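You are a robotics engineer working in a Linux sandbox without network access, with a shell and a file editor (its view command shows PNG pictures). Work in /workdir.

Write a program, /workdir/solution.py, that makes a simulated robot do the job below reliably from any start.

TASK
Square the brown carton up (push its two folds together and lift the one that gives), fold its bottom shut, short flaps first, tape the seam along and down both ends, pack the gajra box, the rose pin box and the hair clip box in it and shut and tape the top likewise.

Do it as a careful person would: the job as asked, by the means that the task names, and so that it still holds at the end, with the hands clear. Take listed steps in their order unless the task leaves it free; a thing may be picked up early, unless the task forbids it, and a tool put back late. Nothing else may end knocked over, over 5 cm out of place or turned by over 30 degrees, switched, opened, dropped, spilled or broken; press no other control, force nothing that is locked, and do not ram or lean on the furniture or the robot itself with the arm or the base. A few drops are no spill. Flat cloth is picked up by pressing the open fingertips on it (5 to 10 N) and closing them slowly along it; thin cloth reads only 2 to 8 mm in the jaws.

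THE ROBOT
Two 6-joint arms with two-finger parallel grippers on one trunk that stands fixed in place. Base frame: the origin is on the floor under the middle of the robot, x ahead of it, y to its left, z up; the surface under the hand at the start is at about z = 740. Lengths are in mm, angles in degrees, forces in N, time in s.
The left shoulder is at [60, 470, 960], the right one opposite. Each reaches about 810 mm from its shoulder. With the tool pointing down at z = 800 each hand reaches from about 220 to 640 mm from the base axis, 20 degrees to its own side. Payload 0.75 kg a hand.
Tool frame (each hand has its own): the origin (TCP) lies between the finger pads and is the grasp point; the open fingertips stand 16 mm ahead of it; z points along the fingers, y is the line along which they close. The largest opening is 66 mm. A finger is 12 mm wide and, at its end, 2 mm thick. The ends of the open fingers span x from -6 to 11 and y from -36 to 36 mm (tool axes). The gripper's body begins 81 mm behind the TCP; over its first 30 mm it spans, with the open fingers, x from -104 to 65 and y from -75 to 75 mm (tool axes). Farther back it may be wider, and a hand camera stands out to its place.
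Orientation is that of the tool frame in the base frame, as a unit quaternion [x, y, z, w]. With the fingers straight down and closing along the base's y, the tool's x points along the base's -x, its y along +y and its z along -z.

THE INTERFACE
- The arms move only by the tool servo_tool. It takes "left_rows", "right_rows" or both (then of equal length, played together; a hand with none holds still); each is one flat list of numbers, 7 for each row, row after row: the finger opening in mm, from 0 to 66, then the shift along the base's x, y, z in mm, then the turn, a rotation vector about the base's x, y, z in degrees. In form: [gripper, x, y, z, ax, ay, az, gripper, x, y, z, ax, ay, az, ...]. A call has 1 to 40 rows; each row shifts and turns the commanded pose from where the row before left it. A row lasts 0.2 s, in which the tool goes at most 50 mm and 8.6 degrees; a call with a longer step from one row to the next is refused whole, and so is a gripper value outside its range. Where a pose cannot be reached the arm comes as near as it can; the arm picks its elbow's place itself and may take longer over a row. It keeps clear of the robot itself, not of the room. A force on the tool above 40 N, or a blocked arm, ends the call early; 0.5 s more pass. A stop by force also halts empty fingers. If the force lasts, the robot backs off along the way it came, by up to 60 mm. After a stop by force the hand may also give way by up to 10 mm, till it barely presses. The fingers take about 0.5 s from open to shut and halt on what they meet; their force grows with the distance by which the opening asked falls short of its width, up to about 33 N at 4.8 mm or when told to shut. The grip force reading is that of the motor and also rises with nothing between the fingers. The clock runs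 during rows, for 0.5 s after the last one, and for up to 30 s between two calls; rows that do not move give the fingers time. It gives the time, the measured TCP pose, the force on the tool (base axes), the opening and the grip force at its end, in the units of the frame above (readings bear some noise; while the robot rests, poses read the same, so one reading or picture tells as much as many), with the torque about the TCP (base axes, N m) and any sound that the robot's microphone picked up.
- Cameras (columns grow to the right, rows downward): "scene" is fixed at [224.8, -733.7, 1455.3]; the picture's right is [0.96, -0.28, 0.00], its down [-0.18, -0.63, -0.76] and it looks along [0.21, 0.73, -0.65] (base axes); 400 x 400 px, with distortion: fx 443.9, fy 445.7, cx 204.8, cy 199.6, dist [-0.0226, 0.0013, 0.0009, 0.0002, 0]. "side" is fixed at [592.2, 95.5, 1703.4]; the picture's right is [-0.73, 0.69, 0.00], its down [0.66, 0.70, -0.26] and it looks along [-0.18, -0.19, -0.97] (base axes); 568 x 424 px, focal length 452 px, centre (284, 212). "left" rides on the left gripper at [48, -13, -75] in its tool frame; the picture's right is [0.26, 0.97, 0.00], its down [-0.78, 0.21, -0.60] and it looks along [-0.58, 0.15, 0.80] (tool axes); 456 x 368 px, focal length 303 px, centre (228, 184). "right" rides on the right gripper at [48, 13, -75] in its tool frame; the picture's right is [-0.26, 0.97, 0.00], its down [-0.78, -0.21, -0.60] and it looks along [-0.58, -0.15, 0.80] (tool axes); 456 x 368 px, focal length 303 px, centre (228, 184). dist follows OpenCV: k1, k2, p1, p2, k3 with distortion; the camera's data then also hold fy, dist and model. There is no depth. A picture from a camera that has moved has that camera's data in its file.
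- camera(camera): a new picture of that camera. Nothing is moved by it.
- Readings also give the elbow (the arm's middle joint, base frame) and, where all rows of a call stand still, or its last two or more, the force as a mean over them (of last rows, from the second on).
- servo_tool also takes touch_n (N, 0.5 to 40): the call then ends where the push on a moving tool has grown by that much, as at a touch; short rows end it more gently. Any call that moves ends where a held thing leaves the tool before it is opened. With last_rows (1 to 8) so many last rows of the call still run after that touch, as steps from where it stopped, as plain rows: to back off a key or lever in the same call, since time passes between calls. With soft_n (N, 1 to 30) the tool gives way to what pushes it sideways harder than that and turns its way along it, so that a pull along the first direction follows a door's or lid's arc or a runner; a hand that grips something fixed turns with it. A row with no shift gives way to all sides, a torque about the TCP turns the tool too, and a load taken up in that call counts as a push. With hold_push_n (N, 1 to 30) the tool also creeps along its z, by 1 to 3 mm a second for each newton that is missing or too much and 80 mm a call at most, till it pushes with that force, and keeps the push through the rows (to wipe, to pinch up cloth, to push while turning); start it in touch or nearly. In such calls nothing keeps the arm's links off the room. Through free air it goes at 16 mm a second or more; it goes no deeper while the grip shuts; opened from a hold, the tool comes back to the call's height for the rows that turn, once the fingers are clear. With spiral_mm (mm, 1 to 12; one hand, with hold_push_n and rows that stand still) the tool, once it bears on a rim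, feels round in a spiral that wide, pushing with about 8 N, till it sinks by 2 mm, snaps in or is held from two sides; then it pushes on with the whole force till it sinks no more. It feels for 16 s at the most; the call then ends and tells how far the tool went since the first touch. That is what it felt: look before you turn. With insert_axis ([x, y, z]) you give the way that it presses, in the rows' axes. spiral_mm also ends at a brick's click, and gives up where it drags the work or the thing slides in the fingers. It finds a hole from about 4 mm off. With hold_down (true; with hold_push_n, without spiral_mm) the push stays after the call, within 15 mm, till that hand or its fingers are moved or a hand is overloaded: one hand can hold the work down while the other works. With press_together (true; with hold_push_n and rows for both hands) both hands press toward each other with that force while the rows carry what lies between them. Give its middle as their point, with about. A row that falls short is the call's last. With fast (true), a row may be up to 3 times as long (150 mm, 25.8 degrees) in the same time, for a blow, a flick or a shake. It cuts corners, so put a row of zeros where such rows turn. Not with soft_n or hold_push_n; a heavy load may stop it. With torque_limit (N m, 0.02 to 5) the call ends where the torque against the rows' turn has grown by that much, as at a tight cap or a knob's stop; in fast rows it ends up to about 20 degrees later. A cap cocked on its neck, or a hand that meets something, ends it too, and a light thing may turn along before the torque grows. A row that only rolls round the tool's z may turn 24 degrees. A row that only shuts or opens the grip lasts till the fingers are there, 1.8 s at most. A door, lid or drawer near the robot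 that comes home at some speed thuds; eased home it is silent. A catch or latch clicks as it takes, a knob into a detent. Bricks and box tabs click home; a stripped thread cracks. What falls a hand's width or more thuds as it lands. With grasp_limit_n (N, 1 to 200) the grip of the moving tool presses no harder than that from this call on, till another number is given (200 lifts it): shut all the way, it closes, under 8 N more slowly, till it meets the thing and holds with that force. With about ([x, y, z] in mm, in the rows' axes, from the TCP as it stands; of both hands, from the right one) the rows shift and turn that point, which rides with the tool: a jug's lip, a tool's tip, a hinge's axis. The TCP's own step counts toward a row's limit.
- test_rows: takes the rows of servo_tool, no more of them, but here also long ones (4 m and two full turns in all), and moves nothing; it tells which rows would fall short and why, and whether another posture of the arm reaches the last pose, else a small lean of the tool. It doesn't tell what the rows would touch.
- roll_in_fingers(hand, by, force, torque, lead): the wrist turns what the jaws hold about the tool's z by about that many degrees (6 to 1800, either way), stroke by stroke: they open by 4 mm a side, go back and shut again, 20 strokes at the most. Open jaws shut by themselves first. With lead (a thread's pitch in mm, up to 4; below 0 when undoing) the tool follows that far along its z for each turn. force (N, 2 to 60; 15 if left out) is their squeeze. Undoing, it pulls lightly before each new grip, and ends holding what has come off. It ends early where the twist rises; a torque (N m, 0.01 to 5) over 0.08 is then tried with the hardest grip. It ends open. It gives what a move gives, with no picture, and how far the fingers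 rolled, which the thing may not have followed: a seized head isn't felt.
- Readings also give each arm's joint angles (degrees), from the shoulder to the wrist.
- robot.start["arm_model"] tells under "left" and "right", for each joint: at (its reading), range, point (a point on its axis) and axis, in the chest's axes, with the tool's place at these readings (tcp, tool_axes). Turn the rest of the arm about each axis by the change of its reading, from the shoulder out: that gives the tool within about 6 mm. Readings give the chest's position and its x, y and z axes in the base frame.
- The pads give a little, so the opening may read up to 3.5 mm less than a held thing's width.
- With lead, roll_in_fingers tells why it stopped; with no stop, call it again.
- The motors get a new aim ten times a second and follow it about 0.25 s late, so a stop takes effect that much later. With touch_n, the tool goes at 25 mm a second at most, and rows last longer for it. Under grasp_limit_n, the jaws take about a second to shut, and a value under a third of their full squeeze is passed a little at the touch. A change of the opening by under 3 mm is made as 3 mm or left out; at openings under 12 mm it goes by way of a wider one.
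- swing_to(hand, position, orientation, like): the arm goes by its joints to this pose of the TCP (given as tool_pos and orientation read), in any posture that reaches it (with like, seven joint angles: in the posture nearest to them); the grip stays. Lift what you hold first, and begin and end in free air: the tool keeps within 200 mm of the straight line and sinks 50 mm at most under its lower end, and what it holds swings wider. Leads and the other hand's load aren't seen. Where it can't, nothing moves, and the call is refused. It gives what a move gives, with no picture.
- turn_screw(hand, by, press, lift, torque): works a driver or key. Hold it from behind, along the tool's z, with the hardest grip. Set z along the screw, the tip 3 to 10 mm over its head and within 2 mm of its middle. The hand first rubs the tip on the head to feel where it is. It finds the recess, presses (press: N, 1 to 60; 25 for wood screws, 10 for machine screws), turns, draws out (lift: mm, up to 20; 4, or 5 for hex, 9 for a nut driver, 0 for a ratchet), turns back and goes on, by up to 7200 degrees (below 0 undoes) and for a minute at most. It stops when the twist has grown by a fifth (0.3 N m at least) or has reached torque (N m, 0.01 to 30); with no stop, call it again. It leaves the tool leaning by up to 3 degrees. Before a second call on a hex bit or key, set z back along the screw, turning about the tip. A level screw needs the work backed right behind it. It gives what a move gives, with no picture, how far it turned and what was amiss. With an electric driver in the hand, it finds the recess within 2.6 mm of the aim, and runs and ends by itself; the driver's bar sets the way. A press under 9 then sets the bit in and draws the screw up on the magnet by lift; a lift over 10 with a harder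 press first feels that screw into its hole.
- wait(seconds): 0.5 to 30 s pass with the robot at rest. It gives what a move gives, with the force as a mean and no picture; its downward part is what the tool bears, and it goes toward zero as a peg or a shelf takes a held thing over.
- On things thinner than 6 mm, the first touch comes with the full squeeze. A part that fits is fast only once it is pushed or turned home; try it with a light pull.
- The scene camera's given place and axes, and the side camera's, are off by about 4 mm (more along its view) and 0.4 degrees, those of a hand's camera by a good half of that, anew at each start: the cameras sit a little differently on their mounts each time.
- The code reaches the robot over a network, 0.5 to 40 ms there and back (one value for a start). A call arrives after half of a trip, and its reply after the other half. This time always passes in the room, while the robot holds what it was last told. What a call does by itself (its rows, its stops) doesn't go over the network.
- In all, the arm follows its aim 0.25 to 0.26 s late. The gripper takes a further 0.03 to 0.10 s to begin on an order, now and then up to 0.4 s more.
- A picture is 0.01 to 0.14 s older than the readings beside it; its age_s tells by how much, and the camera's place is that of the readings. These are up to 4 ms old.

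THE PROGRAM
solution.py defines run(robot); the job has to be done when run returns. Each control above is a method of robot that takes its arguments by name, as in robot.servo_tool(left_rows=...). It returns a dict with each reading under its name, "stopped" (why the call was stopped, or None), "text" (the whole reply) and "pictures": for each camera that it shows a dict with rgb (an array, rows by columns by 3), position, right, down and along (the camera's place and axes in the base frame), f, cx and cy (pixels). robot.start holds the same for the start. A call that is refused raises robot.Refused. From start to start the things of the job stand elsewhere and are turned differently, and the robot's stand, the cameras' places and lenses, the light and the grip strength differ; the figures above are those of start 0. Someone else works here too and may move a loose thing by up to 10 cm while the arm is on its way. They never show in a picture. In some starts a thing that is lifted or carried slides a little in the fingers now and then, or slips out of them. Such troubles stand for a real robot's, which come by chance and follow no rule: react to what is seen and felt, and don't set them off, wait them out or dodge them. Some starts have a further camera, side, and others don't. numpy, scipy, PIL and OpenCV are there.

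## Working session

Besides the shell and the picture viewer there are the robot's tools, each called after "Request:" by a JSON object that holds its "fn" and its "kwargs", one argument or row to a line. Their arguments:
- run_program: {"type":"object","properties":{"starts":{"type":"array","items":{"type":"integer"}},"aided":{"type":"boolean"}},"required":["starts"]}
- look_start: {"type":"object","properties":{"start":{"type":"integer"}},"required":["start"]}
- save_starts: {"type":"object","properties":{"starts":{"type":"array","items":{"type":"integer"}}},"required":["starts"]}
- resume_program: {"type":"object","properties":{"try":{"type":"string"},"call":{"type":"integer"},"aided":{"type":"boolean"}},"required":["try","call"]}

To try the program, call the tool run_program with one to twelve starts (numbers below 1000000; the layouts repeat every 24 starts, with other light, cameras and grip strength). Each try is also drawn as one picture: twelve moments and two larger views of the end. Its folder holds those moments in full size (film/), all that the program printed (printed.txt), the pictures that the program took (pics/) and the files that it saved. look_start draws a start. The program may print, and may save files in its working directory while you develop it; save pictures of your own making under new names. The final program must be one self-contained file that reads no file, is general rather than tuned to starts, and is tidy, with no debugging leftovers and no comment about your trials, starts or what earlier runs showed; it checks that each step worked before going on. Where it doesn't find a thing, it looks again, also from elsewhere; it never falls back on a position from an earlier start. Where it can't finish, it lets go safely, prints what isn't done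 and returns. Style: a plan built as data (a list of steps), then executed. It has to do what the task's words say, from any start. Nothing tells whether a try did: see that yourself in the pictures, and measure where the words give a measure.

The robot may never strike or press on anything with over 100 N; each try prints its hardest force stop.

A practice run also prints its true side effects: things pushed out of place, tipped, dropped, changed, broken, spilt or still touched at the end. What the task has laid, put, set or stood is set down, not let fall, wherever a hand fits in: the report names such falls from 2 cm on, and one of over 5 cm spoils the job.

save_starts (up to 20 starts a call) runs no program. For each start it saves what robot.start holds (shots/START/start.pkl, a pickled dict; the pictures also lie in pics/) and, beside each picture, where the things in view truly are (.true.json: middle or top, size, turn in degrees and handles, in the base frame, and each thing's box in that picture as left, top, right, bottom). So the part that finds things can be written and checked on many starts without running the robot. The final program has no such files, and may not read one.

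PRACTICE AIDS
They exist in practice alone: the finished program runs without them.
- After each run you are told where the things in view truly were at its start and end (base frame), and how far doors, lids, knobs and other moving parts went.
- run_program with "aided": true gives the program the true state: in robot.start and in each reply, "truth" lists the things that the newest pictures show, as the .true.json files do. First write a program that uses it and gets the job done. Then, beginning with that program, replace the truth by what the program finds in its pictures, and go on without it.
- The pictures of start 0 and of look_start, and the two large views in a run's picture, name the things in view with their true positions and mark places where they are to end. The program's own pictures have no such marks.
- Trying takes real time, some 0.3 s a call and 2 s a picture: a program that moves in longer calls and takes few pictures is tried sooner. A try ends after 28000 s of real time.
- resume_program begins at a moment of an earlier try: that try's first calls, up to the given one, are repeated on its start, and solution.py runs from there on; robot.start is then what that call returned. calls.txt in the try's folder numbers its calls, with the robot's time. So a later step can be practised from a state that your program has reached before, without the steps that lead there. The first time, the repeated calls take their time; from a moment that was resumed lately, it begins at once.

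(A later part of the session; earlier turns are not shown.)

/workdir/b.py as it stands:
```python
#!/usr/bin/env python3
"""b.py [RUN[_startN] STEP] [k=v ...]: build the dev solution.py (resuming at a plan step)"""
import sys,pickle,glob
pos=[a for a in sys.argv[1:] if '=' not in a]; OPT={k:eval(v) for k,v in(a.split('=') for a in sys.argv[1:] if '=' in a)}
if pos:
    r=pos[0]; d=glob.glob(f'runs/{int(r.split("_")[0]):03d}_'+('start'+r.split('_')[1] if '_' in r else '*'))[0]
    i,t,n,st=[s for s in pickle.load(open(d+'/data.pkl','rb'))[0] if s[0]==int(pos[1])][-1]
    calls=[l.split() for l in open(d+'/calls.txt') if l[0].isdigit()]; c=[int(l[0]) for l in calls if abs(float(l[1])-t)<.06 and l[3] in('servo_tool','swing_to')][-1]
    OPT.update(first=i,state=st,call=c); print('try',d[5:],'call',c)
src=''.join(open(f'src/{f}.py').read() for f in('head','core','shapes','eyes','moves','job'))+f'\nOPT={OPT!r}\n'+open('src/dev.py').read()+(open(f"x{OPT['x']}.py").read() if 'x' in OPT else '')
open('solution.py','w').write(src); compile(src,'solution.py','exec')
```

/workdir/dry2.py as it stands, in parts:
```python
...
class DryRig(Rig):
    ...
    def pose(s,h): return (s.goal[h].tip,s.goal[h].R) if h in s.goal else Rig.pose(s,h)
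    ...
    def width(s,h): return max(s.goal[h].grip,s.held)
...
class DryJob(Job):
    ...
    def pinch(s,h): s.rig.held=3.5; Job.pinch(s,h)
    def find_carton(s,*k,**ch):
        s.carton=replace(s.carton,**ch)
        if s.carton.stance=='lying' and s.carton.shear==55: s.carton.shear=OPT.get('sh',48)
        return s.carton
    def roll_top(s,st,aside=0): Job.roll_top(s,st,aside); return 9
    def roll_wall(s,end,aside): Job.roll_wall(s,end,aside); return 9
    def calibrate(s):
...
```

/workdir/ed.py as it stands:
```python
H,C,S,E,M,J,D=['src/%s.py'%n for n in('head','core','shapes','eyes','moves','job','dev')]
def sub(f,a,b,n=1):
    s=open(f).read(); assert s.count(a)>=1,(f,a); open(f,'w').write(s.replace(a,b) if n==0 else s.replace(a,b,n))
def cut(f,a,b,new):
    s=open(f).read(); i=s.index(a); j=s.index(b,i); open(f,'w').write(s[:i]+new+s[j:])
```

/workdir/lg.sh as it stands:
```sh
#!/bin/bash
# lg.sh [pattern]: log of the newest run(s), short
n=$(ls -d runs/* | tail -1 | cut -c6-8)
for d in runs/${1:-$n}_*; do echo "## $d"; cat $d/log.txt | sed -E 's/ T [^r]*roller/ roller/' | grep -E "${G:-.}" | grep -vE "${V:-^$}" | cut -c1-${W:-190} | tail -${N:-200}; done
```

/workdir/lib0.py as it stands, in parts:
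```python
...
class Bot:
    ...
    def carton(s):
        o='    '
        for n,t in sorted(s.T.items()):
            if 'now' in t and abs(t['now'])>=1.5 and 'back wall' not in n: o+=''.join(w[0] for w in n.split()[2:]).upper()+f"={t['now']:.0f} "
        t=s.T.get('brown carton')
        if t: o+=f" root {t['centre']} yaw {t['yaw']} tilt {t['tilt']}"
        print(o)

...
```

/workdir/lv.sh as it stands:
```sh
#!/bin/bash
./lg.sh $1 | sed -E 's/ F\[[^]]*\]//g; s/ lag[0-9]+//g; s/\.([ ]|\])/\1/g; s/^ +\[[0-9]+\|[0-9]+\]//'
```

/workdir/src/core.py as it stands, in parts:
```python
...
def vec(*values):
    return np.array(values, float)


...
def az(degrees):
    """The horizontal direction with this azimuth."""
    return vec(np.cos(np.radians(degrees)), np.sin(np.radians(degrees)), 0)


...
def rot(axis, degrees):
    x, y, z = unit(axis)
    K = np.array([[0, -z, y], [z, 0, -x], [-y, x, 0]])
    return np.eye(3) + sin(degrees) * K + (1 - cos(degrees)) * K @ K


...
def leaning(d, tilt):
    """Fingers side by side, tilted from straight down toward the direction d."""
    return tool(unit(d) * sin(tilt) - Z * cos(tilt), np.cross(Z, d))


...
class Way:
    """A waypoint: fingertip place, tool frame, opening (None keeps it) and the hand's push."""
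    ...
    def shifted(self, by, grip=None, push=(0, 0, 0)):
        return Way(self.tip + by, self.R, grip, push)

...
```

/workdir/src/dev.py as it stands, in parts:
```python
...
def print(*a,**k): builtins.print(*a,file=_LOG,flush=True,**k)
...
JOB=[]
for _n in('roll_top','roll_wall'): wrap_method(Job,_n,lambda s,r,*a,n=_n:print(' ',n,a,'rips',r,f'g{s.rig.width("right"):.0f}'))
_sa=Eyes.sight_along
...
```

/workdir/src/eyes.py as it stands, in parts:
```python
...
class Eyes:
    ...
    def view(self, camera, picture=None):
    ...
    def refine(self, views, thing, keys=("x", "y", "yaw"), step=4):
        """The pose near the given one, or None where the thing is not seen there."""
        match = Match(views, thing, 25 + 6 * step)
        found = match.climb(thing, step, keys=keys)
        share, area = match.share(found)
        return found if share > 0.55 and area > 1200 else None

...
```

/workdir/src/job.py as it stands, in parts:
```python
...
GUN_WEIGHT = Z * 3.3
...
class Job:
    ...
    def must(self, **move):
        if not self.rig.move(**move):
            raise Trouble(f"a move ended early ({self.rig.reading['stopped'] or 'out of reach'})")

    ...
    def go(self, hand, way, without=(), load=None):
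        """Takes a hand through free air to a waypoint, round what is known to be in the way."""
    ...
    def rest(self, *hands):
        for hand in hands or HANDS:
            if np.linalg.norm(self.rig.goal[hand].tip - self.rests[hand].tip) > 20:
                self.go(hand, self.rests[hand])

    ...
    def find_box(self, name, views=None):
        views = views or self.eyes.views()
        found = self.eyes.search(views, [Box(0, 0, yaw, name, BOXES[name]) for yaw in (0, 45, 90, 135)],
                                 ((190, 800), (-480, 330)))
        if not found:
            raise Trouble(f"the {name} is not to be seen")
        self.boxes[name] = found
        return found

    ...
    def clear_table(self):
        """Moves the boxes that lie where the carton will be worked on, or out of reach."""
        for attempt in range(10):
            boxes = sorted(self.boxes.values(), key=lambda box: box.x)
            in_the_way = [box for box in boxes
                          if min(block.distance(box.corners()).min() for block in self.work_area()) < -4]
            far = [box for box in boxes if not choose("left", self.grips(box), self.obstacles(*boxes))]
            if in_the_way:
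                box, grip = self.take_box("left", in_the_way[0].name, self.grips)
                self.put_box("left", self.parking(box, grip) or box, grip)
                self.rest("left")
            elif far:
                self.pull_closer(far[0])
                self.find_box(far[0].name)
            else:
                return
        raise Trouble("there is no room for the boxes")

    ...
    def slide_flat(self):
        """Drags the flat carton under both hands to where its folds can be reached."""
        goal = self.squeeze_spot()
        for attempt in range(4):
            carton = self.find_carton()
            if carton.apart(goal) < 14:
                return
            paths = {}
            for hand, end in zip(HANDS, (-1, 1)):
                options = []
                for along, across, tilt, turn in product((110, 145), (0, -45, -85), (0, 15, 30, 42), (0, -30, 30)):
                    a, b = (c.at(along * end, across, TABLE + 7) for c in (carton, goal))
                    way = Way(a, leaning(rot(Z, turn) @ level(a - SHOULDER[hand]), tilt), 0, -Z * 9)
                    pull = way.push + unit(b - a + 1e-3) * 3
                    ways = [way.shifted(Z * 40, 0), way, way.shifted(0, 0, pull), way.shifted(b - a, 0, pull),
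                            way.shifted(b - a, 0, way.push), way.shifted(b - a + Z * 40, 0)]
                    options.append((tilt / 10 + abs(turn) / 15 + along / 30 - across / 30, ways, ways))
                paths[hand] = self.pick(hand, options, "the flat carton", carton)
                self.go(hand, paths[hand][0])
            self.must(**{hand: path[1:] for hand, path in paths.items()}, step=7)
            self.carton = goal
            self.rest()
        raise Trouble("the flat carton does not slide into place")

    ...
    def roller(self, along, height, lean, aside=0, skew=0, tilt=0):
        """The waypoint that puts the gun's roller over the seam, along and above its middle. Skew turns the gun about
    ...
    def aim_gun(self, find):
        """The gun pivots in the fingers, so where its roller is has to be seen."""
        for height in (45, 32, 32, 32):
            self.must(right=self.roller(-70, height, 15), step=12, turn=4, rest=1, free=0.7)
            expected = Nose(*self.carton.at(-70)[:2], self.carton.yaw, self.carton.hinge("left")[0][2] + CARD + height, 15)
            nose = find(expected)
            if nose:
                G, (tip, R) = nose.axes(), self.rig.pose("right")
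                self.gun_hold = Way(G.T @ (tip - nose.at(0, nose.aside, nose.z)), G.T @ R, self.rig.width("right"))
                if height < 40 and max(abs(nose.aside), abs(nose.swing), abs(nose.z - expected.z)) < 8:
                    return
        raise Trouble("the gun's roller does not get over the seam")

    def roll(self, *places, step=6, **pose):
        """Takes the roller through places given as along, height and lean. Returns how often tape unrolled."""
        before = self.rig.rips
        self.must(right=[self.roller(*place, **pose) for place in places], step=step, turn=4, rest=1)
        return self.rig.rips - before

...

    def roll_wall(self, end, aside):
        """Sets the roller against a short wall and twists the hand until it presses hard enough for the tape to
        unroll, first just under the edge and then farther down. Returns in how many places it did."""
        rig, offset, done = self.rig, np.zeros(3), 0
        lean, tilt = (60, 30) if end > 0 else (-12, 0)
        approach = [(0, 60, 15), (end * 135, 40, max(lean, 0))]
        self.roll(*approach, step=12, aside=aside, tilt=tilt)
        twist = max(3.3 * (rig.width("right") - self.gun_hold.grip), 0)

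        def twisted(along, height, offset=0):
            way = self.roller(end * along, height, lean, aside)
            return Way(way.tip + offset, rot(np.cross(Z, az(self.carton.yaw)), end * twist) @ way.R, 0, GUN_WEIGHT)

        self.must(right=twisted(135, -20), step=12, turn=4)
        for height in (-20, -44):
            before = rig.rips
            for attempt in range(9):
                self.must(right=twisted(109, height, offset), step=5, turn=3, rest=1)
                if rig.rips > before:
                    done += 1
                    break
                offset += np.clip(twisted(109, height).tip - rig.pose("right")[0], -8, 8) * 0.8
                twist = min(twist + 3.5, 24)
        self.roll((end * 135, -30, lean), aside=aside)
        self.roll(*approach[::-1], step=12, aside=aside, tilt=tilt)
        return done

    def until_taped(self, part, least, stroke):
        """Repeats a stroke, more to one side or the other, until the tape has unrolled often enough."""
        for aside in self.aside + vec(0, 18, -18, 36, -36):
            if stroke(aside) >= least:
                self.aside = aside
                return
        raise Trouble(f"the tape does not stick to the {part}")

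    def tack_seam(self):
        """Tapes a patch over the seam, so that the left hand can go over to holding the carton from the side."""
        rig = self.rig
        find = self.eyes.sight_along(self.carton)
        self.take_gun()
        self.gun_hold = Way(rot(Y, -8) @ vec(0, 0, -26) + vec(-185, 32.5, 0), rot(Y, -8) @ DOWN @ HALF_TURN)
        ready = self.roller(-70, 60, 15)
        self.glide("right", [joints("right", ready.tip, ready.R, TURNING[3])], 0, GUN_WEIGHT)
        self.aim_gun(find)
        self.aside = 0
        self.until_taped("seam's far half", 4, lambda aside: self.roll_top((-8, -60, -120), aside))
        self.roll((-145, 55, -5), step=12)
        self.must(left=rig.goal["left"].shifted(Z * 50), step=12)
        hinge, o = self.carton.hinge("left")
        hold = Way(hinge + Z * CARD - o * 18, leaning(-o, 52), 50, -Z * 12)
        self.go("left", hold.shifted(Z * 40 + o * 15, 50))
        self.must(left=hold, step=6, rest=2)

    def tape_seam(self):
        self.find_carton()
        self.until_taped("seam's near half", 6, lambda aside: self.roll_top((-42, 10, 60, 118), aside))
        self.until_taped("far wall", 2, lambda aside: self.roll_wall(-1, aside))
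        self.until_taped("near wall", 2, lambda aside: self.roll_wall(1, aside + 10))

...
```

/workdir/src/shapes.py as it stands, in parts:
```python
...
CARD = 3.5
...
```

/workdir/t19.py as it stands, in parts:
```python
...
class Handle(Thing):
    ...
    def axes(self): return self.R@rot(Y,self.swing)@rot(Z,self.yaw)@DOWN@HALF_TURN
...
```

```bash
cd /workdir && ./lv.sh | sed -n '6,$p'
```

```text
 R[389 -453 902] e[1 0 -1] g22 roller[-251 -377 -120] lean39 sw18 tw-41 rel[-0 -48 1] in[-180 27 -26]
  nose -29,-2 sw-5 373,-20,167 sh91 f90,86,90,90 roller[-63 31 41] lean14 sw6 tw-5 rel[ 1 -13 1] in[-186 34 -16]
  nose 0,-4 sw4 373,-20,167 sh91 f90,86,90,90 roller[-66 1 26] lean14 sw1 tw-3 rel[-0 -13 1] in[-185 34 -16]
 R[378 -22 1137] e[3 -4 -1] g22 roller[-7 -7 43] lean11 sw4 tw-4 rel[ 0 -13 1] in[-185 34 -16]
 R[377 -22 1106] e[2 -3 9] g22 roller[-7 -3 12] lean11 sw5 tw-5 rel[ 1 -13 1] in[-186 34 -17]
   HEARD rip
 R[376 -21 1106] e[2 -3 13] g22 roller[-7 -3 12] lean11 sw5 tw-4 rel[-0 -12 1] in[-186 33 -17]
   HEARD rip rip
 R[426 -30 1106] e[0 -2 13] g22 roller[-55 -2 12] lean11 sw4 tw-4 rel[ 0 -11 1] in[-185 34 -16]
   HEARD rip
 R[486 -41 1097] e[1 -2 5] g22 roller[-116 1 4] lean11 sw4 tw-4 rel[ 0 -12 1] in[-185 34 -15]
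 R[489 -42 1136] e[4 -3 -2] g22 roller[-120 -2 42] lean11 sw3 tw-3 rel[ 0 -11 1] in[-186 34 -15]
  roll_top ((-8, -60, -120), np.float64(0.0)) rips 4 g22
 R[566 -55 1148] e[2 -2 6] g22 roller[-145 4 61] lean-6 sw3 tw-3 rel[-0 -12 1] in[-185 33 -14]
 R[566 -55 1148] e[2 -2 6] g22 roller[-150 16 61] lean-6 sw2 tw-6 rel[-0 -12 1] in[-185 33 -14]
 R[566 -55 1148] e[2 -2 6] g22 roller[-150 20 61] lean-6 sw2 tw-6 rel[-0 -12 1] in[-185 33 -14]
== 10 tape the bottom [502|196] R[566 -55 1148] e[2 -2 6] g22 roller[-150 20 61] lean-6 sw2 tw-6 rel[-0 -12 1] in[-185 33 -14]
  carton 366,-28,167 sh89 f90,90,90,90 err 0,-0,4 T 365,-28,164 sh91 f90,90,90,90
 R[402 -34 1137] e[4 -2 0] g22 roller[-42 -4 44] lean10 sw4 tw-11 rel[ 1 -12 1] in[-185 33 -16]
 R[400 -35 1105] e[1 -3 8] g22 roller[-41 -3 12] lean11 sw5 tw-11 rel[ 0 -12 1] in[-185 33 -16]
   HEARD snap rip
 R[400 -35 1105] e[2 -2 13] g22 roller[-40 -2 12] lean11 sw5 tw-11 rel[ 0 -11 1] in[-185 33 -16]
   HEARD rip rip
 R[353 -25 1106] e[5 -4 13] g22 roller[6 -7 11] lean11 sw5 tw-11 rel[ 1 -11 1] in[-186 34 -16]
   HEARD rip rip
 R[303 -15 1106] e[4 -5 13] g22 roller[58 -12 12] lean11 sw5 tw-10 rel[-1 -11 1] in[-186 33 -17]
   HEARD rip
 R[245 0 1092] e[3 -3 0] g22 roller[117 -22 -1] lean11 sw3 tw-11 rel[ 0 -11 1] in[-186 33 -18]
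 R[246 0 1137] e[4 -2 -1] g22 roller[116 -21 43] lean10 sw3 tw-12 rel[ 1 -11 1] in[-186 33 -18]
  roll_top ((-42, 10, 60, 118), np.float64(0.0)) rips 6 g22
   HEARD snap
 R[531 -66 1135] e[3 -4 5] g22 roller[-134 2 45] lean-1 sw2 tw-5 rel[ 0 -11 1] in[-185 34 -14]
 R[568 -73 1065] e[2 -4 5] g22 roller[-135 3 -14] lean-13 sw1 tw-4 rel[-0 -11 1] in[-185 33 -14]
 R[548 -71 1057] e[8 -8 -3] g22 roller[-115 -1 -22] lean-13 sw1 tw-3 rel[-0 -11 1] in[-185 33 -14]
 R[547 -71 1060] e[14 -13 -2] g22 roller[-116 1 -20] lean-12 sw2 tw-2 rel[-0 -11 -3] in[-186 34 -15]
 R[542 -66 1061] e[15 -14 -1] g24 roller[-116 2 -23] lean-10 sw1 tw-3 rel[-0 -11 -8] in[-187 33 -15]
 R[542 -66 1061] e[17 -16 0] g25 roller[-115 2 -24] lean-10 sw1 tw-2 rel[-0 -11 -11] in[-188 34 -15]
   HEARD rip
 R[539 -65 1063] e[16 -16 4] g26 roller[-114 2 -22] lean-10 sw2 tw-3 rel[ 0 -11 -15] in[-188 34 -15]
   HEARD rip
 R[538 -65 1043] e[15 -16 7] g26 roller[-117 2 -45] lean-8 sw2 tw-3 rel[ 0 -10 -16] in[-189 34 -15]
 R[568 -72 1057] e[2 -3 7] g22 roller[-133 15 -30] lean-12 sw5 tw-2 rel[ 0 -15 0] in[-193 33 -15]
   HEARD snap
 R[352 -23 1150] e[4 -3 -2] g22 roller[1 2 50] lean13 sw6 tw-5 rel[ 0 -15 1] in[-192 34 -18]
  roll_wall (-1, np.float64(0.0)) rips 2 g22
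 R[ 89 6 1067] e[2 -3 3] g22 roller[130 -18 32] lean59 sw13 tw-9 rel[ 1 -15 2] in[-192 34 -21]
 R[ 92 24 1007] e[1 -4 3] g22 roller[130 -19 -26] lean58 sw9 tw-9 rel[ 1 -15 2] in[-191 34 -20]
 R[112 19 1005] e[-4 -3 1] g22 roller[117 -17 -38] lean54 sw9 tw-9 rel[-0 -15 5] in[-193 33 -21]
 R[115 20 1004] e[-5 -4 1] g24 roller[118 -17 -43] lean53 sw9 tw-9 rel[ 0 -15 10] in[-193 34 -21]
 R[116 23 1005] e[-5 -2 1] g25 roller[118 -14 -42] lean53 sw8 tw-7 rel[-2 -14 13] in[-194 33 -20]
 R[116 23 1008] e[-5 -1 4] g26 roller[118 -13 -42] lean53 sw8 tw-6 rel[-2 -14 17] in[-195 33 -21]
   HEARD rip
 R[115 22 1005] e[-6 -1 4] g27 roller[116 -15 -44] lean53 sw8 tw-5 rel[-3 -13 20] in[-196 33 -21]
 R[114 20 980] e[-8 -3 3] g27 roller[116 -17 -68] lean53 sw8 tw-5 rel[-4 -13 20] in[-196 32 -21]
 R[113 21 978] e[-11 -4 1] g28 roller[116 -15 -69] lean54 sw9 tw-6 rel[-4 -13 22] in[-196 33 -21]
 R[111 22 980] e[-15 -3 0] g29 roller[118 -9 -61] lean57 sw8 tw-5 rel[-4 -12 23] in[-195 33 -21]
 R[111 23 980] e[-19 -2 0] g29 roller[118 -0 -54] lean60 sw6 tw-3 rel[-4 -12 23] in[-195 33 -21]
 R[110 24 981] e[-24 0 1] g29 roller[117 2 -51] lean60 sw6 tw-4 rel[-4 -13 23] in[-196 33 -21]
 R[110 24 980] e[-28 2 0] g29 roller[116 4 -51] lean61 sw6 tw-3 rel[-4 -12 23] in[-196 33 -22]
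 R[113 23 980] e[-30 2 -1] g29 roller[117 4 -55] lean59 sw6 tw-4 rel[-4 -12 24] in[-196 33 -22]
 R[117 22 982] e[-28 2 1] g30 roller[117 4 -54] lean59 sw6 tw-3 rel[-4 -12 24] in[-196 33 -22]
 R[118 21 983] e[-27 1 3] g30 roller[116 2 -53] lean59 sw5 tw-2 rel[-4 -12 24] in[-196 32 -22]
   HEARD snap
 R[92 24 996] e[1 -4 2] g28 roller[203 1 -81] lean40 sw1 tw5 rel[-3 -12 21] in[-197 32 -22]
 R[341 -75 1149] e[4 -4 1] g22 roller[47 -26 39] lean9 sw10 tw7 rel[-1 -7 7] in[-202 34 -21]
  roll_wall (1, np.float64(10.0)) rips 1 g22
 R[ 83 -12 1065] e[1 -3 2] g22 roller[166 -34 12] lean54 sw0 tw8 rel[-4 -7 7] in[-201 32 -23]
 R[ 88 6 1009] e[1 -4 5] g22 roller[164 -38 -38] lean55 sw-5 tw9 rel[-5 -7 7] in[-200 32 -23]
 R[113 0 1006] e[1 -5 1] g22 roller[136 -42 -40] lean56 sw-5 tw8 rel[-5 -7 6] in[-200 33 -22]
 R[115 4 1006] e[3 -4 3] g22 roller[128 -40 -31] lean59 sw-6 tw9 rel[-4 -7 6] in[-200 33 -23]
 R[111 5 1005] e[2 -4 3] g22 roller[125 -38 -24] lean62 sw-6 tw9 rel[-5 -7 7] in[-200 33 -23]
 R[111 5 1006] e[1 -3 4] g22 roller[118 -36 -14] lean65 sw-5 tw7 rel[-5 -7 7] in[-200 32 -23]
 R[107 6 1006] e[-4 -2 5] g22 roller[117 -36 -7] lean68 sw-5 tw7 rel[-4 -7 7] in[-200 33 -23]
 R[105 5 1002] e[-10 -2 2] g24 roller[117 -36 -8] lean68 sw-5 tw6 rel[-4 -7 10] in[-200 32 -23]
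 R[111 5 1004] e[-11 -1 2] g25 roller[118 -35 -8] lean67 sw-8 tw9 rel[-3 -5 14] in[-199 33 -23]
 R[111 4 1004] e[-12 -2 2] g26 roller[118 -34 -8] lean68 sw-8 tw10 rel[-3 -5 16] in[-200 33 -23]
 R[111 4 1003] e[-13 -2 0] g26 roller[118 -33 -9] lean67 sw-8 tw10 rel[-3 -5 16] in[-200 33 -23]
 R[112 5 982] e[-12 -1 2] g26 roller[118 -29 -29] lean68 sw-8 tw10 rel[-3 -5 16] in[-199 32 -23]
 R[114 3 980] e[-11 -2 2] g26 roller[119 -31 -33] lean67 sw-9 tw11 rel[-3 -5 17] in[-199 32 -24]
 R[114 3 980] e[-9 -3 1] g26 roller[117 -31 -33] lean67 sw-9 tw11 rel[-3 -5 16] in[-199 32 -24]
 R[115 4 980] e[-7 -4 1] g26 roller[118 -34 -34] lean67 sw-10 tw11 rel[-3 -5 17] in[-200 33 -24]
 R[115 5 981] e[-5 -3 1] g26 roller[119 -31 -35] lean66 sw-10 tw12 rel[-3 -5 17] in[-199 32 -23]
 R[115 4 981] e[-3 -3 2] g26 roller[118 -33 -32] lean67 sw-10 tw12 rel[-3 -5 17] in[-200 33 -24]
 R[114 4 982] e[-1 -4 3] g26 roller[118 -34 -30] lean67 sw-10 tw12 rel[-3 -5 16] in[-199 33 -23]
 R[114 4 981] e[0 -4 3] g26 roller[118 -36 -31] lean67 sw-11 tw13 rel[-3 -5 17] in[-200 33 -24]
 R[114 5 981] e[2 -3 3] g26 roller[118 -35 -31] lean67 sw-11 tw13 rel[-3 -5 17] in[-200 33 -23]
 R[90 8 997] e[3 -2 3] g26 roller[200 -27 -74] lean43 sw-9 tw14 rel[-3 -5 17] in[-200 31 -23]
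 R[337 -93 1149] e[4 -4 1] g21 roller[43 -47 36] lean13 sw6 tw12 rel[-3 -4 3] in[-205 34 -21]
  roll_wall (1, np.float64(28.0)) rips 0 g21
 R[ 91 24 1065] e[1 -3 2] g21 roller[159 3 19] lean57 sw-6 tw13 rel[-4 -5 3] in[-204 33 -24]
 R[ 97 42 1008] e[2 -3 3] g21 roller[160 -1 -35] lean56 sw-11 tw14 rel[-4 -5 3] in[-203 33 -24]
 R[122 37 1004] e[2 -3 0] g21 roller[134 -3 -38] lean56 sw-11 tw13 rel[-4 -5 3] in[-203 32 -24]
 R[122 37 1007] e[4 -5 2] g21 roller[127 -4 -28] lean60 sw-11 tw14 rel[-5 -5 3] in[-203 33 -23]
 R[120 40 1005] e[3 -4 2] g21 roller[122 -2 -18] lean63 sw-11 tw14 rel[-4 -5 3] in[-202 33 -23]
 R[116 41 1004] e[-2 -2 2] g21 roller[120 -1 -11] lean67 sw-11 tw14 rel[-5 -5 3] in[-202 32 -23]
 R[116 42 1008] e[-5 0 5] g22 roller[114 -2 2] lean70 sw-12 tw14 rel[-5 -4 4] in[-203 33 -24]
   HEARD rip
 R[124 38 1004] e[0 -2 4] g22 roller[101 -10 10] lean73 sw-13 tw15 rel[-5 -3 4] in[-203 33 -23]
 R[123 39 986] e[-2 -1 10] g21 roller[96 -14 12] lean80 sw-15 tw16 rel[-6 -1 -1] in[-202 33 -24]
 R[123 38 978] e[0 -2 6] g21 roller[94 -17 10] lean81 sw-15 tw15 rel[-5 -2 0] in[-202 33 -24]
 R[122 37 976] e[2 -4 2] g20 roller[94 -19 14] lean83 sw-15 tw16 rel[-6 -1 1] in[-202 33 -24]
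 R[121 39 976] e[2 -4 -1] g20 roller[95 -17 13] lean83 sw-15 tw16 rel[-6 -1 1] in[-202 32 -24]
 R[120 40 982] e[2 -3 1] g20 roller[95 -15 18] lean83 sw-15 tw16 rel[-6 -2 1] in[-202 33 -24]
 R[120 40 983] e[2 -2 4] g20 roller[95 -15 19] lean83 sw-15 tw16 rel[-6 -2 1] in[-202 33 -24]
 R[120 41 985] e[2 -1 8] g20 roller[95 -14 21] lean83 sw-15 tw16 rel[-6 -2 1] in[-202 32 -24]
 R[120 39 977] e[2 -2 4] g20 roller[97 -19 14] lean83 sw-16 tw17 rel[-6 -1 1] in[-203 32 -24]
 R[120 39 976] e[1 -2 0] g20 roller[96 -17 12] lean83 sw-15 tw16 rel[-6 -1 1] in[-202 33 -24]
 R[96 43 995] e[1 -3 1] g20 roller[161 -15 -40] lean58 sw-16 tw19 rel[-6 -0 1] in[-203 32 -24]
 R[345 -56 1148] e[4 -2 0] g20 roller[34 -27 35] lean14 sw1 tw14 rel[-4 0 1] in[-205 34 -22]
  roll_wall (1, np.float64(-8.0)) rips 1 g20
 R[ 80 -29 1065] e[1 -3 2] g20 roller[164 -66 23] lean58 sw-10 tw17 rel[-6 -0 1] in[-204 32 -23]
 R[ 85 -11 1008] e[3 -4 3] g20 roller[165 -69 -28] lean58 sw-15 tw18 rel[-6 -1 1] in[-203 33 -24]
 R[110 -16 1006] e[2 -3 2] g20 roller[140 -73 -30] lean58 sw-15 tw17 rel[-5 -1 1] in[-203 33 -24]
 R[111 -16 1003] e[4 -5 0] g20 roller[132 -75 -23] lean62 sw-15 tw18 rel[-6 -1 1] in[-203 33 -24]
 R[107 -12 1007] e[2 -3 2] g20 roller[129 -71 -10] lean66 sw-15 tw17 rel[-6 -1 1] in[-203 32 -24]
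 R[106 -11 1007] e[0 -2 5] g20 roller[123 -70 0] lean69 sw-15 tw17 rel[-6 -0 1] in[-203 32 -24]
 R[108 -15 1003] e[-1 -3 3] g20 roller[116 -73 6] lean72 sw-15 tw17 rel[-6 -1 2] in[-203 32 -24]
 R[108 -14 1003] e[-1 -4 2] g20 roller[110 -72 17] lean76 sw-15 tw16 rel[-6 -1 2] in[-203 32 -24]
 R[108 -14 1003] e[-1 -4 1] g20 roller[106 -74 29] lean79 sw-15 tw16 rel[-6 -0 1] in[-203 32 -23]
 R[109 -14 1004] e[-1 -5 0] g20 roller[101 -72 40] lean83 sw-15 tw16 rel[-6 -1 1] in[-203 33 -23]
 R[109 -13 1005] e[0 -4 1] g20 roller[102 -74 41] lean83 sw-16 tw16 rel[-6 -0 2] in[-202 33 -24]
 R[109 -13 982] e[1 -4 3] g20 roller[100 -73 20] lean83 sw-15 tw16 rel[-6 -1 1] in[-203 33 -24]
 R[110 -13 981] e[2 -3 2] g20 roller[100 -73 19] lean83 sw-15 tw16 rel[-6 -1 1] in[-203 32 -24]
 R[108 -13 980] e[2 -3 2] g20 roller[101 -74 18] lean83 sw-15 tw16 rel[-6 -1 1] in[-203 33 -24]
 R[108 -13 980] e[2 -4 2] g20 roller[101 -74 18] lean83 sw-15 tw16 rel[-6 -1 1] in[-203 33 -24]
 R[108 -13 980] e[2 -4 2] g20 roller[101 -74 18] lean83 sw-15 tw16 rel[-6 -1 1] in[-203 33 -24]
 R[108 -13 980] e[2 -4 2] g20 roller[101 -74 18] lean83 sw-15 tw16 rel[-6 -1 1] in[-203 33 -24]
 R[108 -13 980] e[2 -4 1] g20 roller[101 -74 18] lean83 sw-15 tw16 rel[-6 -1 1] in[-203 33 -24]
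 R[109 -13 980] e[2 -4 1] g20 roller[102 -74 16] lean83 sw-15 tw16 rel[-6 -1 1] in[-203 32 -24]
 R[109 -13 981] e[3 -4 1] g20 roller[102 -74 17] lean83 sw-15 tw16 rel[-6 -1 1] in[-203 33 -24]
 R[85 -10 998] e[2 -3 4] g20 roller[165 -70 -38] lean58 sw-15 tw18 rel[-6 -0 1] in[-204 32 -23]
 R[334 -109 1148] e[4 -3 0] g20 roller[43 -81 35] lean13 sw2 tw13 rel[-4 -0 1] in[-204 34 -22]
  roll_wall (1, np.float64(46.0)) rips 0 g20
 R[ 95 41 1065] e[1 -3 1] g20 roller[159 5 21] lean57 sw-10 tw18 rel[-6 -0 1] in[-203 32 -23]
 R[101 59 1007] e[2 -4 3] g20 roller[157 2 -29] lean58 sw-15 tw18 rel[-6 -0 1] in[-202 33 -24]
 R[125 54 1005] e[1 -3 1] g20 roller[135 -2 -32] lean58 sw-15 tw17 rel[-5 -1 2] in[-202 33 -24]
 R[128 54 1006] e[4 -5 2] g20 roller[123 -2 -22] lean62 sw-15 tw18 rel[-6 -1 1] in[-203 33 -23]
 R[123 58 1006] e[2 -3 3] g20 roller[122 1 -13] lean65 sw-15 tw18 rel[-6 -0 1] in[-202 33 -24]
 R[119 59 1007] e[-3 -1 5] g21 roller[120 6 -5] lean68 sw-14 tw16 rel[-6 -1 2] in[-202 33 -24]
 R[120 57 1005] e[-6 -2 5] g21 roller[111 4 7] lean72 sw-14 tw16 rel[-6 -1 2] in[-202 33 -24]
 R[131 55 1002] e[2 -3 3] g21 roller[96 1 14] lean75 sw-15 tw16 rel[-6 -1 2] in[-202 33 -24]
 R[126 55 1002] e[2 -5 0] g21 roller[97 -4 25] lean79 sw-15 tw16 rel[-6 -1 2] in[-202 33 -24]
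 R[125 58 1005] e[2 -4 1] g21 roller[94 1 38] lean82 sw-15 tw16 rel[-6 -1 2] in[-202 33 -24]
 R[124 58 1005] e[2 -3 2] g21 roller[95 1 37] lean81 sw-15 tw16 rel[-6 -1 2] in[-202 33 -24]
 R[124 57 980] e[2 -4 2] g21 roller[95 -3 14] lean82 sw-15 tw16 rel[-6 -1 2] in[-203 32 -24]
 R[123 57 981] e[1 -4 2] g21 roller[96 -0 14] lean82 sw-15 tw16 rel[-6 -1 2] in[-202 33 -24]
 R[123 57 980] e[0 -4 2] g21 roller[96 -0 14] lean82 sw-15 tw16 rel[-6 -1 2] in[-202 33 -24]
 R[123 57 980] e[-1 -3 2] g21 roller[96 1 14] lean82 sw-15 tw16 rel[-6 -1 2] in[-202 33 -24]
 R[125 57 981] e[-1 -3 2] g21 roller[94 1 14] lean82 sw-15 tw15 rel[-6 -1 2] in[-202 33 -24]
 R[125 57 981] e[0 -3 2] g21 roller[94 1 14] lean82 sw-15 tw15 rel[-6 -1 2] in[-202 33 -24]
 R[125 57 980] e[0 -3 1] g21 roller[94 0 13] lean82 sw-15 tw15 rel[-6 -1 2] in[-202 33 -24]
 R[124 57 979] e[0 -3 0] g21 roller[94 0 13] lean82 sw-15 tw15 rel[-6 -1 2] in[-203 32 -24]
 R[126 56 978] e[1 -4 -2] g21 roller[93 -4 12] lean82 sw-16 tw16 rel[-6 -1 2] in[-203 33 -24]
 R[101 60 995] e[2 -3 0] g20 roller[158 1 -41] lean58 sw-15 tw18 rel[-6 -0 1] in[-203 32 -24]
 R[348 -40 1150] e[3 -4 1] g20 roller[35 -11 36] lean13 sw2 tw13 rel[-4 -0 2] in[-205 34 -22]
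  roll_wall (1, np.float64(-26.0)) rips 0 g20
!! FAILED Trouble('the tape does not stick to the near wall') ['run:1850', 'tape_seam:1561', 'until_taped:1537']
[720|440] R[348 -40 1150] e[3 -4 1] g20 roller[35 -11 36] lean13 sw2 tw13 rel[-4 -0 2] in[-205 34 -22]
real 492s
```

```bash
cd /workdir && python3 - <<'E'
from ed import *
cut(J,"    def roll_wall(","    def until_taped",'''    def roll_wall(self, end, aside):
        """Sets the roller against a short wall and twists the hand until it presses hard enough for the tape to
        unroll; the gun gives way by prying the fingers open. Returns in how many places tape unrolled."""
        self.find_carton(hands=["left"])
        rig, offset, shut = self.rig, np.zeros(3), self.gun_hold.grip
        lean, tilt = (60, 30) if end > 0 else (-12, 0)
        approach = [(0, 60, 15), (end * 138, 40, max(lean, 0))]
        self.roll(*approach, step=12, aside=aside, tilt=tilt)
        twist = max(3.3 * (rig.width("right") - shut), 0)

        def twisted(along, height, offset=0):
            way = self.roller(end * along, height, lean, aside)
            return Way(way.tip + offset, rot(np.cross(Z, az(self.carton.yaw)), end * twist) @ way.R, 0, GUN_WEIGHT)

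        def press(height, tries):
            nonlocal twist, offset
            before, along = rig.rips, 114 + 4 * end
            for attempt in range(tries):
                self.must(right=twisted(along, height, offset), step=5, turn=3, rest=1)
                if rig.rips > before:
                    return True
                offset = np.clip(offset + 0.8 * (twisted(along, height).tip - rig.pose("right")[0]), -20, 20)
                twist += 3.5 * (rig.width("right") < shut + 5.5)
            return False

        self.must(right=twisted(138, -20), step=12, turn=4)
        done = press(-20, 9) and 1 + (press(-45, 2) or press(5, 4))
        self.roll((end * 138, -20, lean), aside=aside)
        self.roll(*approach[::-1], step=12, aside=aside, tilt=tilt)
        return done

''')
cut(J,"    def find_carton(","        if not found:",'''    def find_carton(self, *keys, hands=()):
        """Fits the carton near where it should be."""
        views = self.eyes.views() + [self.eyes.view(hand) for hand in hands]
        found = self.eyes.refine(views, self.carton, ("x", "y", "yaw") + keys, 12)
''')
sub(J,"G, (tip, R) = nose.axes(), self.rig.pose(\"right\")","G, (tip, R) = replace(nose, swing=nose.aside / 3.3).axes(), self.rig.pose(\"right\")")
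sub(J,"max(abs(nose.aside), abs(nose.swing), abs(nose.z - expected.z)) < 8","max(abs(nose.aside), abs(nose.z - expected.z)) < 8")
sub(J,"rot(Y, -8) @ vec(0, 0, -26) + vec(-185, 32.5, 0)","vec(-185, 33, -18)")
cut(J,"        hinge, o = self.carton.hinge(\"left\")\n        hold = Way(hinge + Z * CARD - o * 18","    def tape_seam",'''        self.rest("left")
        hinge, o = self.find_carton().hinge("left")
        hold = Way(hinge + Z * CARD - o * 16, leaning(-o, 52), 50)
        self.go("left", hold.shifted(Z * 35, 50))
        self.must(left=[hold, hold.shifted(0, 50, -Z * 6), hold.shifted(0, 50, -Z * 18)], step=4, rest=2)

''')
sub(J,'''        self.find_carton()
        self.until_taped("seam's near''','''        self.find_carton(hands=["left"])
        self.until_taped("seam's near''')
sub(J,"self.roll_wall(1, aside + 10)","self.roll_wall(1, aside)")
sub(D,"print(' ',n,a,'rips',r,f'g{s.rig.width(\"right\"):.0f}')","print(' ',n,a[0],round(a[1]),'rips',r,f'g{s.rig.width(\"right\"):.0f}')")
sub('dry2.py',"def find_carton(s,*k,**ch):\n        s.carton=replace(s.carton,**ch)\n","def find_carton(s,*k,**ch):\n")
E
./b.py 88_2 9 last=26 "hands=['right']"
```

```text
try 088_start2 call 157
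```

Request:
{"fn": "resume_program", "kwargs": {
  "try": "088_start2",
  "call": 157,
  "aided": true
}}

```text
start 2: the program ran to its end; ended at 1222 s after 329 calls; force stops 0; side effects: carton front top is still touched; tape gun is still touched; picture: runs/095_start2/film.png
truly, at the start (base frame, mm): brown carton middle [415.0, -110.0, 742.0], turned -98.0 degrees; gajra box middle [347.0, 162.0, 758.0], turned -63.0 degrees; brown carton inside top [376.0, -105.0, 813.0], turned -98.0 degrees; rose pin box middle [447.0, 85.0, 755.0], turned 90.0 degrees; hair clip box middle [583.0, 137.0, 757.0], turned 79.0 degrees; brown carton left bottom flap middle [342.0, -69.0, 748.0], turned to 0.0 degrees (shut 90.0, open 0.0); brown carton front bottom flap middle [334.0, -99.0, 742.0], turned to 0.0 degrees (shut 90.0, open 0.0); brown carton back bottom flap middle [314.0, -237.0, 751.0], turned to 0.0 degrees (shut 90.0, open 0.0); brown carton left wall middle [419.0, -80.0, 748.0], turned to 2.0 degrees (shut 90.0, open 0.0); brown carton back wall middle [395.0, -249.0, 751.0], turned to 178.0 degrees (shut 90.0, open 0.0); brown carton left top flap middle [496.0, -91.0, 748.0], turned to 0.0 degrees (shut 90.0, open 0.0); brown carton front top flap middle [495.0, -122.0, 742.0], turned to 0.0 degrees (shut 90.0, open 0.0); brown carton back top flap middle [475.0, -260.0, 751.0], turned to 0.0 degrees (shut 90.0, open 0.0); red tape gun middle [427.0, -432.0, 769.0], turned 4.0 degrees; carton leaflet middle [724.0, -231.0, 873.0], turned -96.0 degrees
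truly, at the end (base frame, mm): brown carton middle [369.0, -85.0, 787.0], turned 169.0 degrees; gajra box middle [449.0, -25.0, 765.0], turned 79.0 degrees; rose pin box middle [387.0, -6.0, 759.0], turned 79.0 degrees; hair clip box middle [327.0, 20.0, 764.0], turned -102.0 degrees; brown carton right top flap middle [318.0, -3.0, 829.0], turned to 90.0 degrees (shut 90.0, open 0.0); brown carton right wall middle [283.0, 4.0, 787.0], turned to 90.6 degrees (shut 90.0, open 0.0); red tape gun middle [528.0, 6.0, 1018.0], turned 18.0 degrees; brown carton front top flap middle [376.0, -50.0, 833.0], turned to 90.3 degrees (shut 90.0, open 0.0); brown carton right bottom flap middle [318.0, -3.0, 745.0], turned to 89.7 degrees (shut 90.0, open 0.0); brown carton back top flap middle [398.0, 58.0, 869.0], turned to -4.2 degrees (shut 90.0, open 0.0); brown carton back wall middle [397.0, 56.0, 787.0], turned to 89.4 degrees (shut 90.0, open 0.0); brown carton back bottom flap middle [391.0, 21.0, 742.0], turned to 90.0 degrees (shut 90.0, open 0.0); brown carton left top flap middle [449.0, -26.0, 829.0], turned to 90.0 degrees (shut 90.0, open 0.0); brown carton left wall middle [484.0, -33.0, 787.0], turned to 90.6 degrees (shut 90.0, open 0.0); carton leaflet middle [724.0, -231.0, 873.0], turned -96.0 degrees
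truly, parts that move: brown carton left bottom flap turns from 90 (shut) to 0 (open) degrees: 0 at the start, 0 to 90 on the way, 89.7 at the end; brown carton front bottom flap turns from 90 (shut) to 0 (open) degrees: 0 at the start, 0 to 90.2 on the way, 90 at the end; brown carton back bottom flap turns from 90 (shut) to 0 (open) degrees: 0 at the start, 0 to 90.4 on the way, 90 at the end; brown carton left wall turns from 90 (shut) to 0 (open) degrees: 2 at the start, 2 to 90.8 on the way, 90.6 at the end; brown carton back wall turns from 90 (shut) to 0 (open) degrees: 178 at the start, 89.2 to 178 on the way, 89.4 at the end; brown carton left top flap turns from 90 (shut) to 0 (open) degrees: 0 at the start, -0.7 to 129.4 on the way, 90 at the end; brown carton front top flap turns from 90 (shut) to 0 (open) degrees: 0 at the start, -0.1 to 90.4 on the way, 90.3 at the end; brown carton back top flap turns from 90 (shut) to 0 (open) degrees: 0 at the start, -118.2 to 55 on the way, -4.2 at the end
```

```bash
cd /workdir && ./lv.sh | cut -c1-150
```

```text
## runs/095_start2
== 9 tack the bottom's seam [447|159] T 373,-20,167 sh91 f90,86,90,90
  gun red t 429,-432,4 err 2,0,0
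  nose -24,1 sw-5 373,-20,167 sh91 f90,86,90,90 roller[-63 27 45] lean14 sw7 tw-5 rel[-0 -14 1] in[-185 34 -15]
  nose 2,-4 sw5 373,-20,167 sh91 f90,86,90,90 roller[-68 -1 27] lean14 sw-1 tw-3 rel[ 0 -14 1] in[-184 34 -16]
  roll_top (-8, -60, -120) 0 rips 4 g22
  carton 368,-25,166 sh89 f90,90,90,90 err 0,-3,3 T 368,-22,164 sh91 f90,90,90,90
== 10 tape the bottom [511|187] R[569 -39 1146] e[0 0 7] g22 roller[-151 18 61] lean-5 sw-1 tw-6 rel[ 0 -13 1] in[-184 33 -14]
  carton 368,-24,166 sh89 f90,90,90,90 err 0,-2,3 T 368,-22,164 sh91 f90,90,90,90
  roll_top (-42, 10, 60, 118) 0 rips 6 g22
  carton 368,-25,166 sh89 f90,90,90,90 err 0,-2,2 T 368,-22,164 sh91 f90,90,90,90
   HEARD snap
   HEARD snap
  roll_wall -1 0 rips 2 g22
  carton 368,-25,166 sh89 f90,90,90,90 err 0,-2,2 T 368,-22,164 sh91 f90,90,90,90
   HEARD snap
  roll_wall 1 0 rips 2 g23
== 11 put the tape gun back [579|225] R[348 -64 1148] e[3 -2 2] g23 roller[12 -16 42] lean9 sw13 tw2 rel[-3 -10 6] in[-200 34 -20]
== 12 push the carton aside [615|234] T 368,-22,164 sh91 f90,90,90,90
  carton 368,-24,166 sh89 f90,90,90,90 err 0,-2,3 T 368,-22,164 sh91 f90,90,90,90
  carton 350,-100,168 sh89 f90,90,90,90 err -7,-40,2 T 358,-60,166 sh91 f90,90,90,90
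== 13 turn the carton over [634|241] T 358,-60,166 sh91 f90,90,90,90
  carton 348,-100,168 sh89 f90,90,90,90 err -10,-40,2 T 358,-60,166 sh91 f90,90,90,90
  carton 358,-96,174 sh90 f0,0,0,0 err 2,1,-0 T 356,-98,174 sh89 f-0,-0,0,1
== 14 open a long flap wide [679|254] T 356,-98,174 sh89 f-0,-0,0,1
  carton 358,-96,174 sh90 f0,0,0,0 err 2,1,-0 T 356,-98,174 sh89 f-0,-0,0,1
  carton 371,-229,162 sh90 f0,0,0,-64 err 4,1,-2 T 367,-230,164 sh89 f-0,-0,0,-67
== 15 hand the gajra box over [736|272] T 367,-230,164 sh89 f-0,-0,0,-67
  box gajra 329,240,1 err 0,-2,0
  box gajra 329,240,1 err 0,-2,0
  close left gajra 330,240,1 err 2,-2,0
  box gajra 330,12,-80 err 2,-2,-0
== 16 pack the gajra box [766|288] T 367,-230,164 sh89 f-0,-0,0,-67
  carton 371,-229,162 sh90 f0,0,0,-64 err 4,1,-2 T 367,-230,164 sh89 f-0,-0,0,-67
  box gajra 330,12,-80 err 2,-2,-0
  close right gajra 329,10,100 err 1,-4,0
== 17 hand the hair clip box over [804|305] T 367,-230,164 sh89 f-0,-0,0,-67
  box hair  584,135,80 err 2,-2,0
  box hair  584,135,80 err 2,-2,0
  close left hair  584,135,80 err 0,-2,0
  box hair  312,22,-41 err -0,-2,0
== 18 pack the hair clip box [846|323] T 367,-230,164 sh89 f-0,-0,0,-67
  carton 371,-229,162 sh90 f0,0,0,-64 err 4,1,-2 T 367,-230,164 sh89 f-0,-0,0,-67
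  box hair  312,22,-41 err -0,-2,0
  close right hair  309,22,-42 err -3,-2,-0
== 19 hand the rose pin box over [883|340] T 367,-230,164 sh89 f-0,-0,0,-67
  box rose  457,242,0 err 0,-1,0
  box rose  457,242,180 err 0,-1,0
  close left rose  460,242,180 err 2,-1,0
  box rose  317,16,-40 err 1,-2,0
== 20 pack the rose pin box [920|357] T 367,-230,164 sh89 f-0,-0,0,-67
  carton 371,-230,162 sh90 f0,0,0,-64 err 4,0,-2 T 367,-230,164 sh89 f-0,-0,0,-67
  box rose  317,16,-40 err 1,-2,0
  close right rose  316,15,140 err -0,-3,0
== 21 fold the top's short flaps [959|375] T 367,-230,164 sh89 f-0,-0,0,-67
  carton 371,-229,162 sh90 f0,0,0,-64 err 4,1,-2 T 367,-230,164 sh89 f-0,-0,0,-67
  carton 366,-226,162 sh90 f70,0,0,-64 err 3,2,-2 T 364,-228,164 sh89 f74,-0,0,-67
== 22 raise the long flap again [1013|395] T 374,-229,163 sh89 f74,-0,74,-67
  carton 378,-229,162 sh90 f70,0,70,-64 err 4,0,-1 T 374,-229,163 sh89 f74,-0,74,-67
  carton 376,-20,160 sh90 f70,0,70,-11 err 2,1,-2 T 374,-22,162 sh89 f74,1,74,-11
== 23 shut the top's long flaps [1071|412] T 374,-22,162 sh89 f74,1,74,-11
  carton 376,-20,160 sh90 f70,0,70,-11 err 2,1,-2 T 374,-22,162 sh89 f74,1,74,-11
  carton 382,-13,170 sh90 f90,90,90,90 err 0,-0,-1 T 382,-12,171 sh89 f90,90,90,0
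== 24 tack the top's seam [1121|430] T 382,-12,171 sh89 f90,90,90,0
  gun red t 441,-416,16 err 3,1,1
  nose -24,4 sw-4 382,-12,171 sh89 f90,90,90,0 roller[-65 27 43] lean14 sw8 tw-1 rel[ 0 -16 1] in[-186 34 -16]
  nose 2,-10 sw4 382,-12,171 sh89 f90,90,90,0 roller[-63 -1 17] lean13 sw-0 tw1 rel[ 0 -16 1] in[-185 34 -16]
  nose 0,-2 sw6 382,-12,171 sh89 f90,90,90,0 roller[-63 -0 25] lean13 sw-0 tw0 rel[ 0 -16 1] in[-185 34 -16]
  roll_top (-8, -60, -120) 0 rips 0 g22
  roll_top (-8, -60, -120) 18 rips 0 g22
  roll_top (-8, -60, -120) -18 rips 0 g22
  roll_top (-8, -60, -120) 36 rips 0 g22
  roll_top (-8, -60, -120) -36 rips 0 g22
!! FAILED Trouble("the tape does not stick to the seam's far half") ['run:1856', 'tack_seam:1554', 'until_taped:1542']
[1222|486] R[505 22 1070] e[2 1 0] g22 roller[-111 53 29] lean8 sw5 tw-2 rel[ 2 -20 2] in[-196 33 -17]
real 1069s
```

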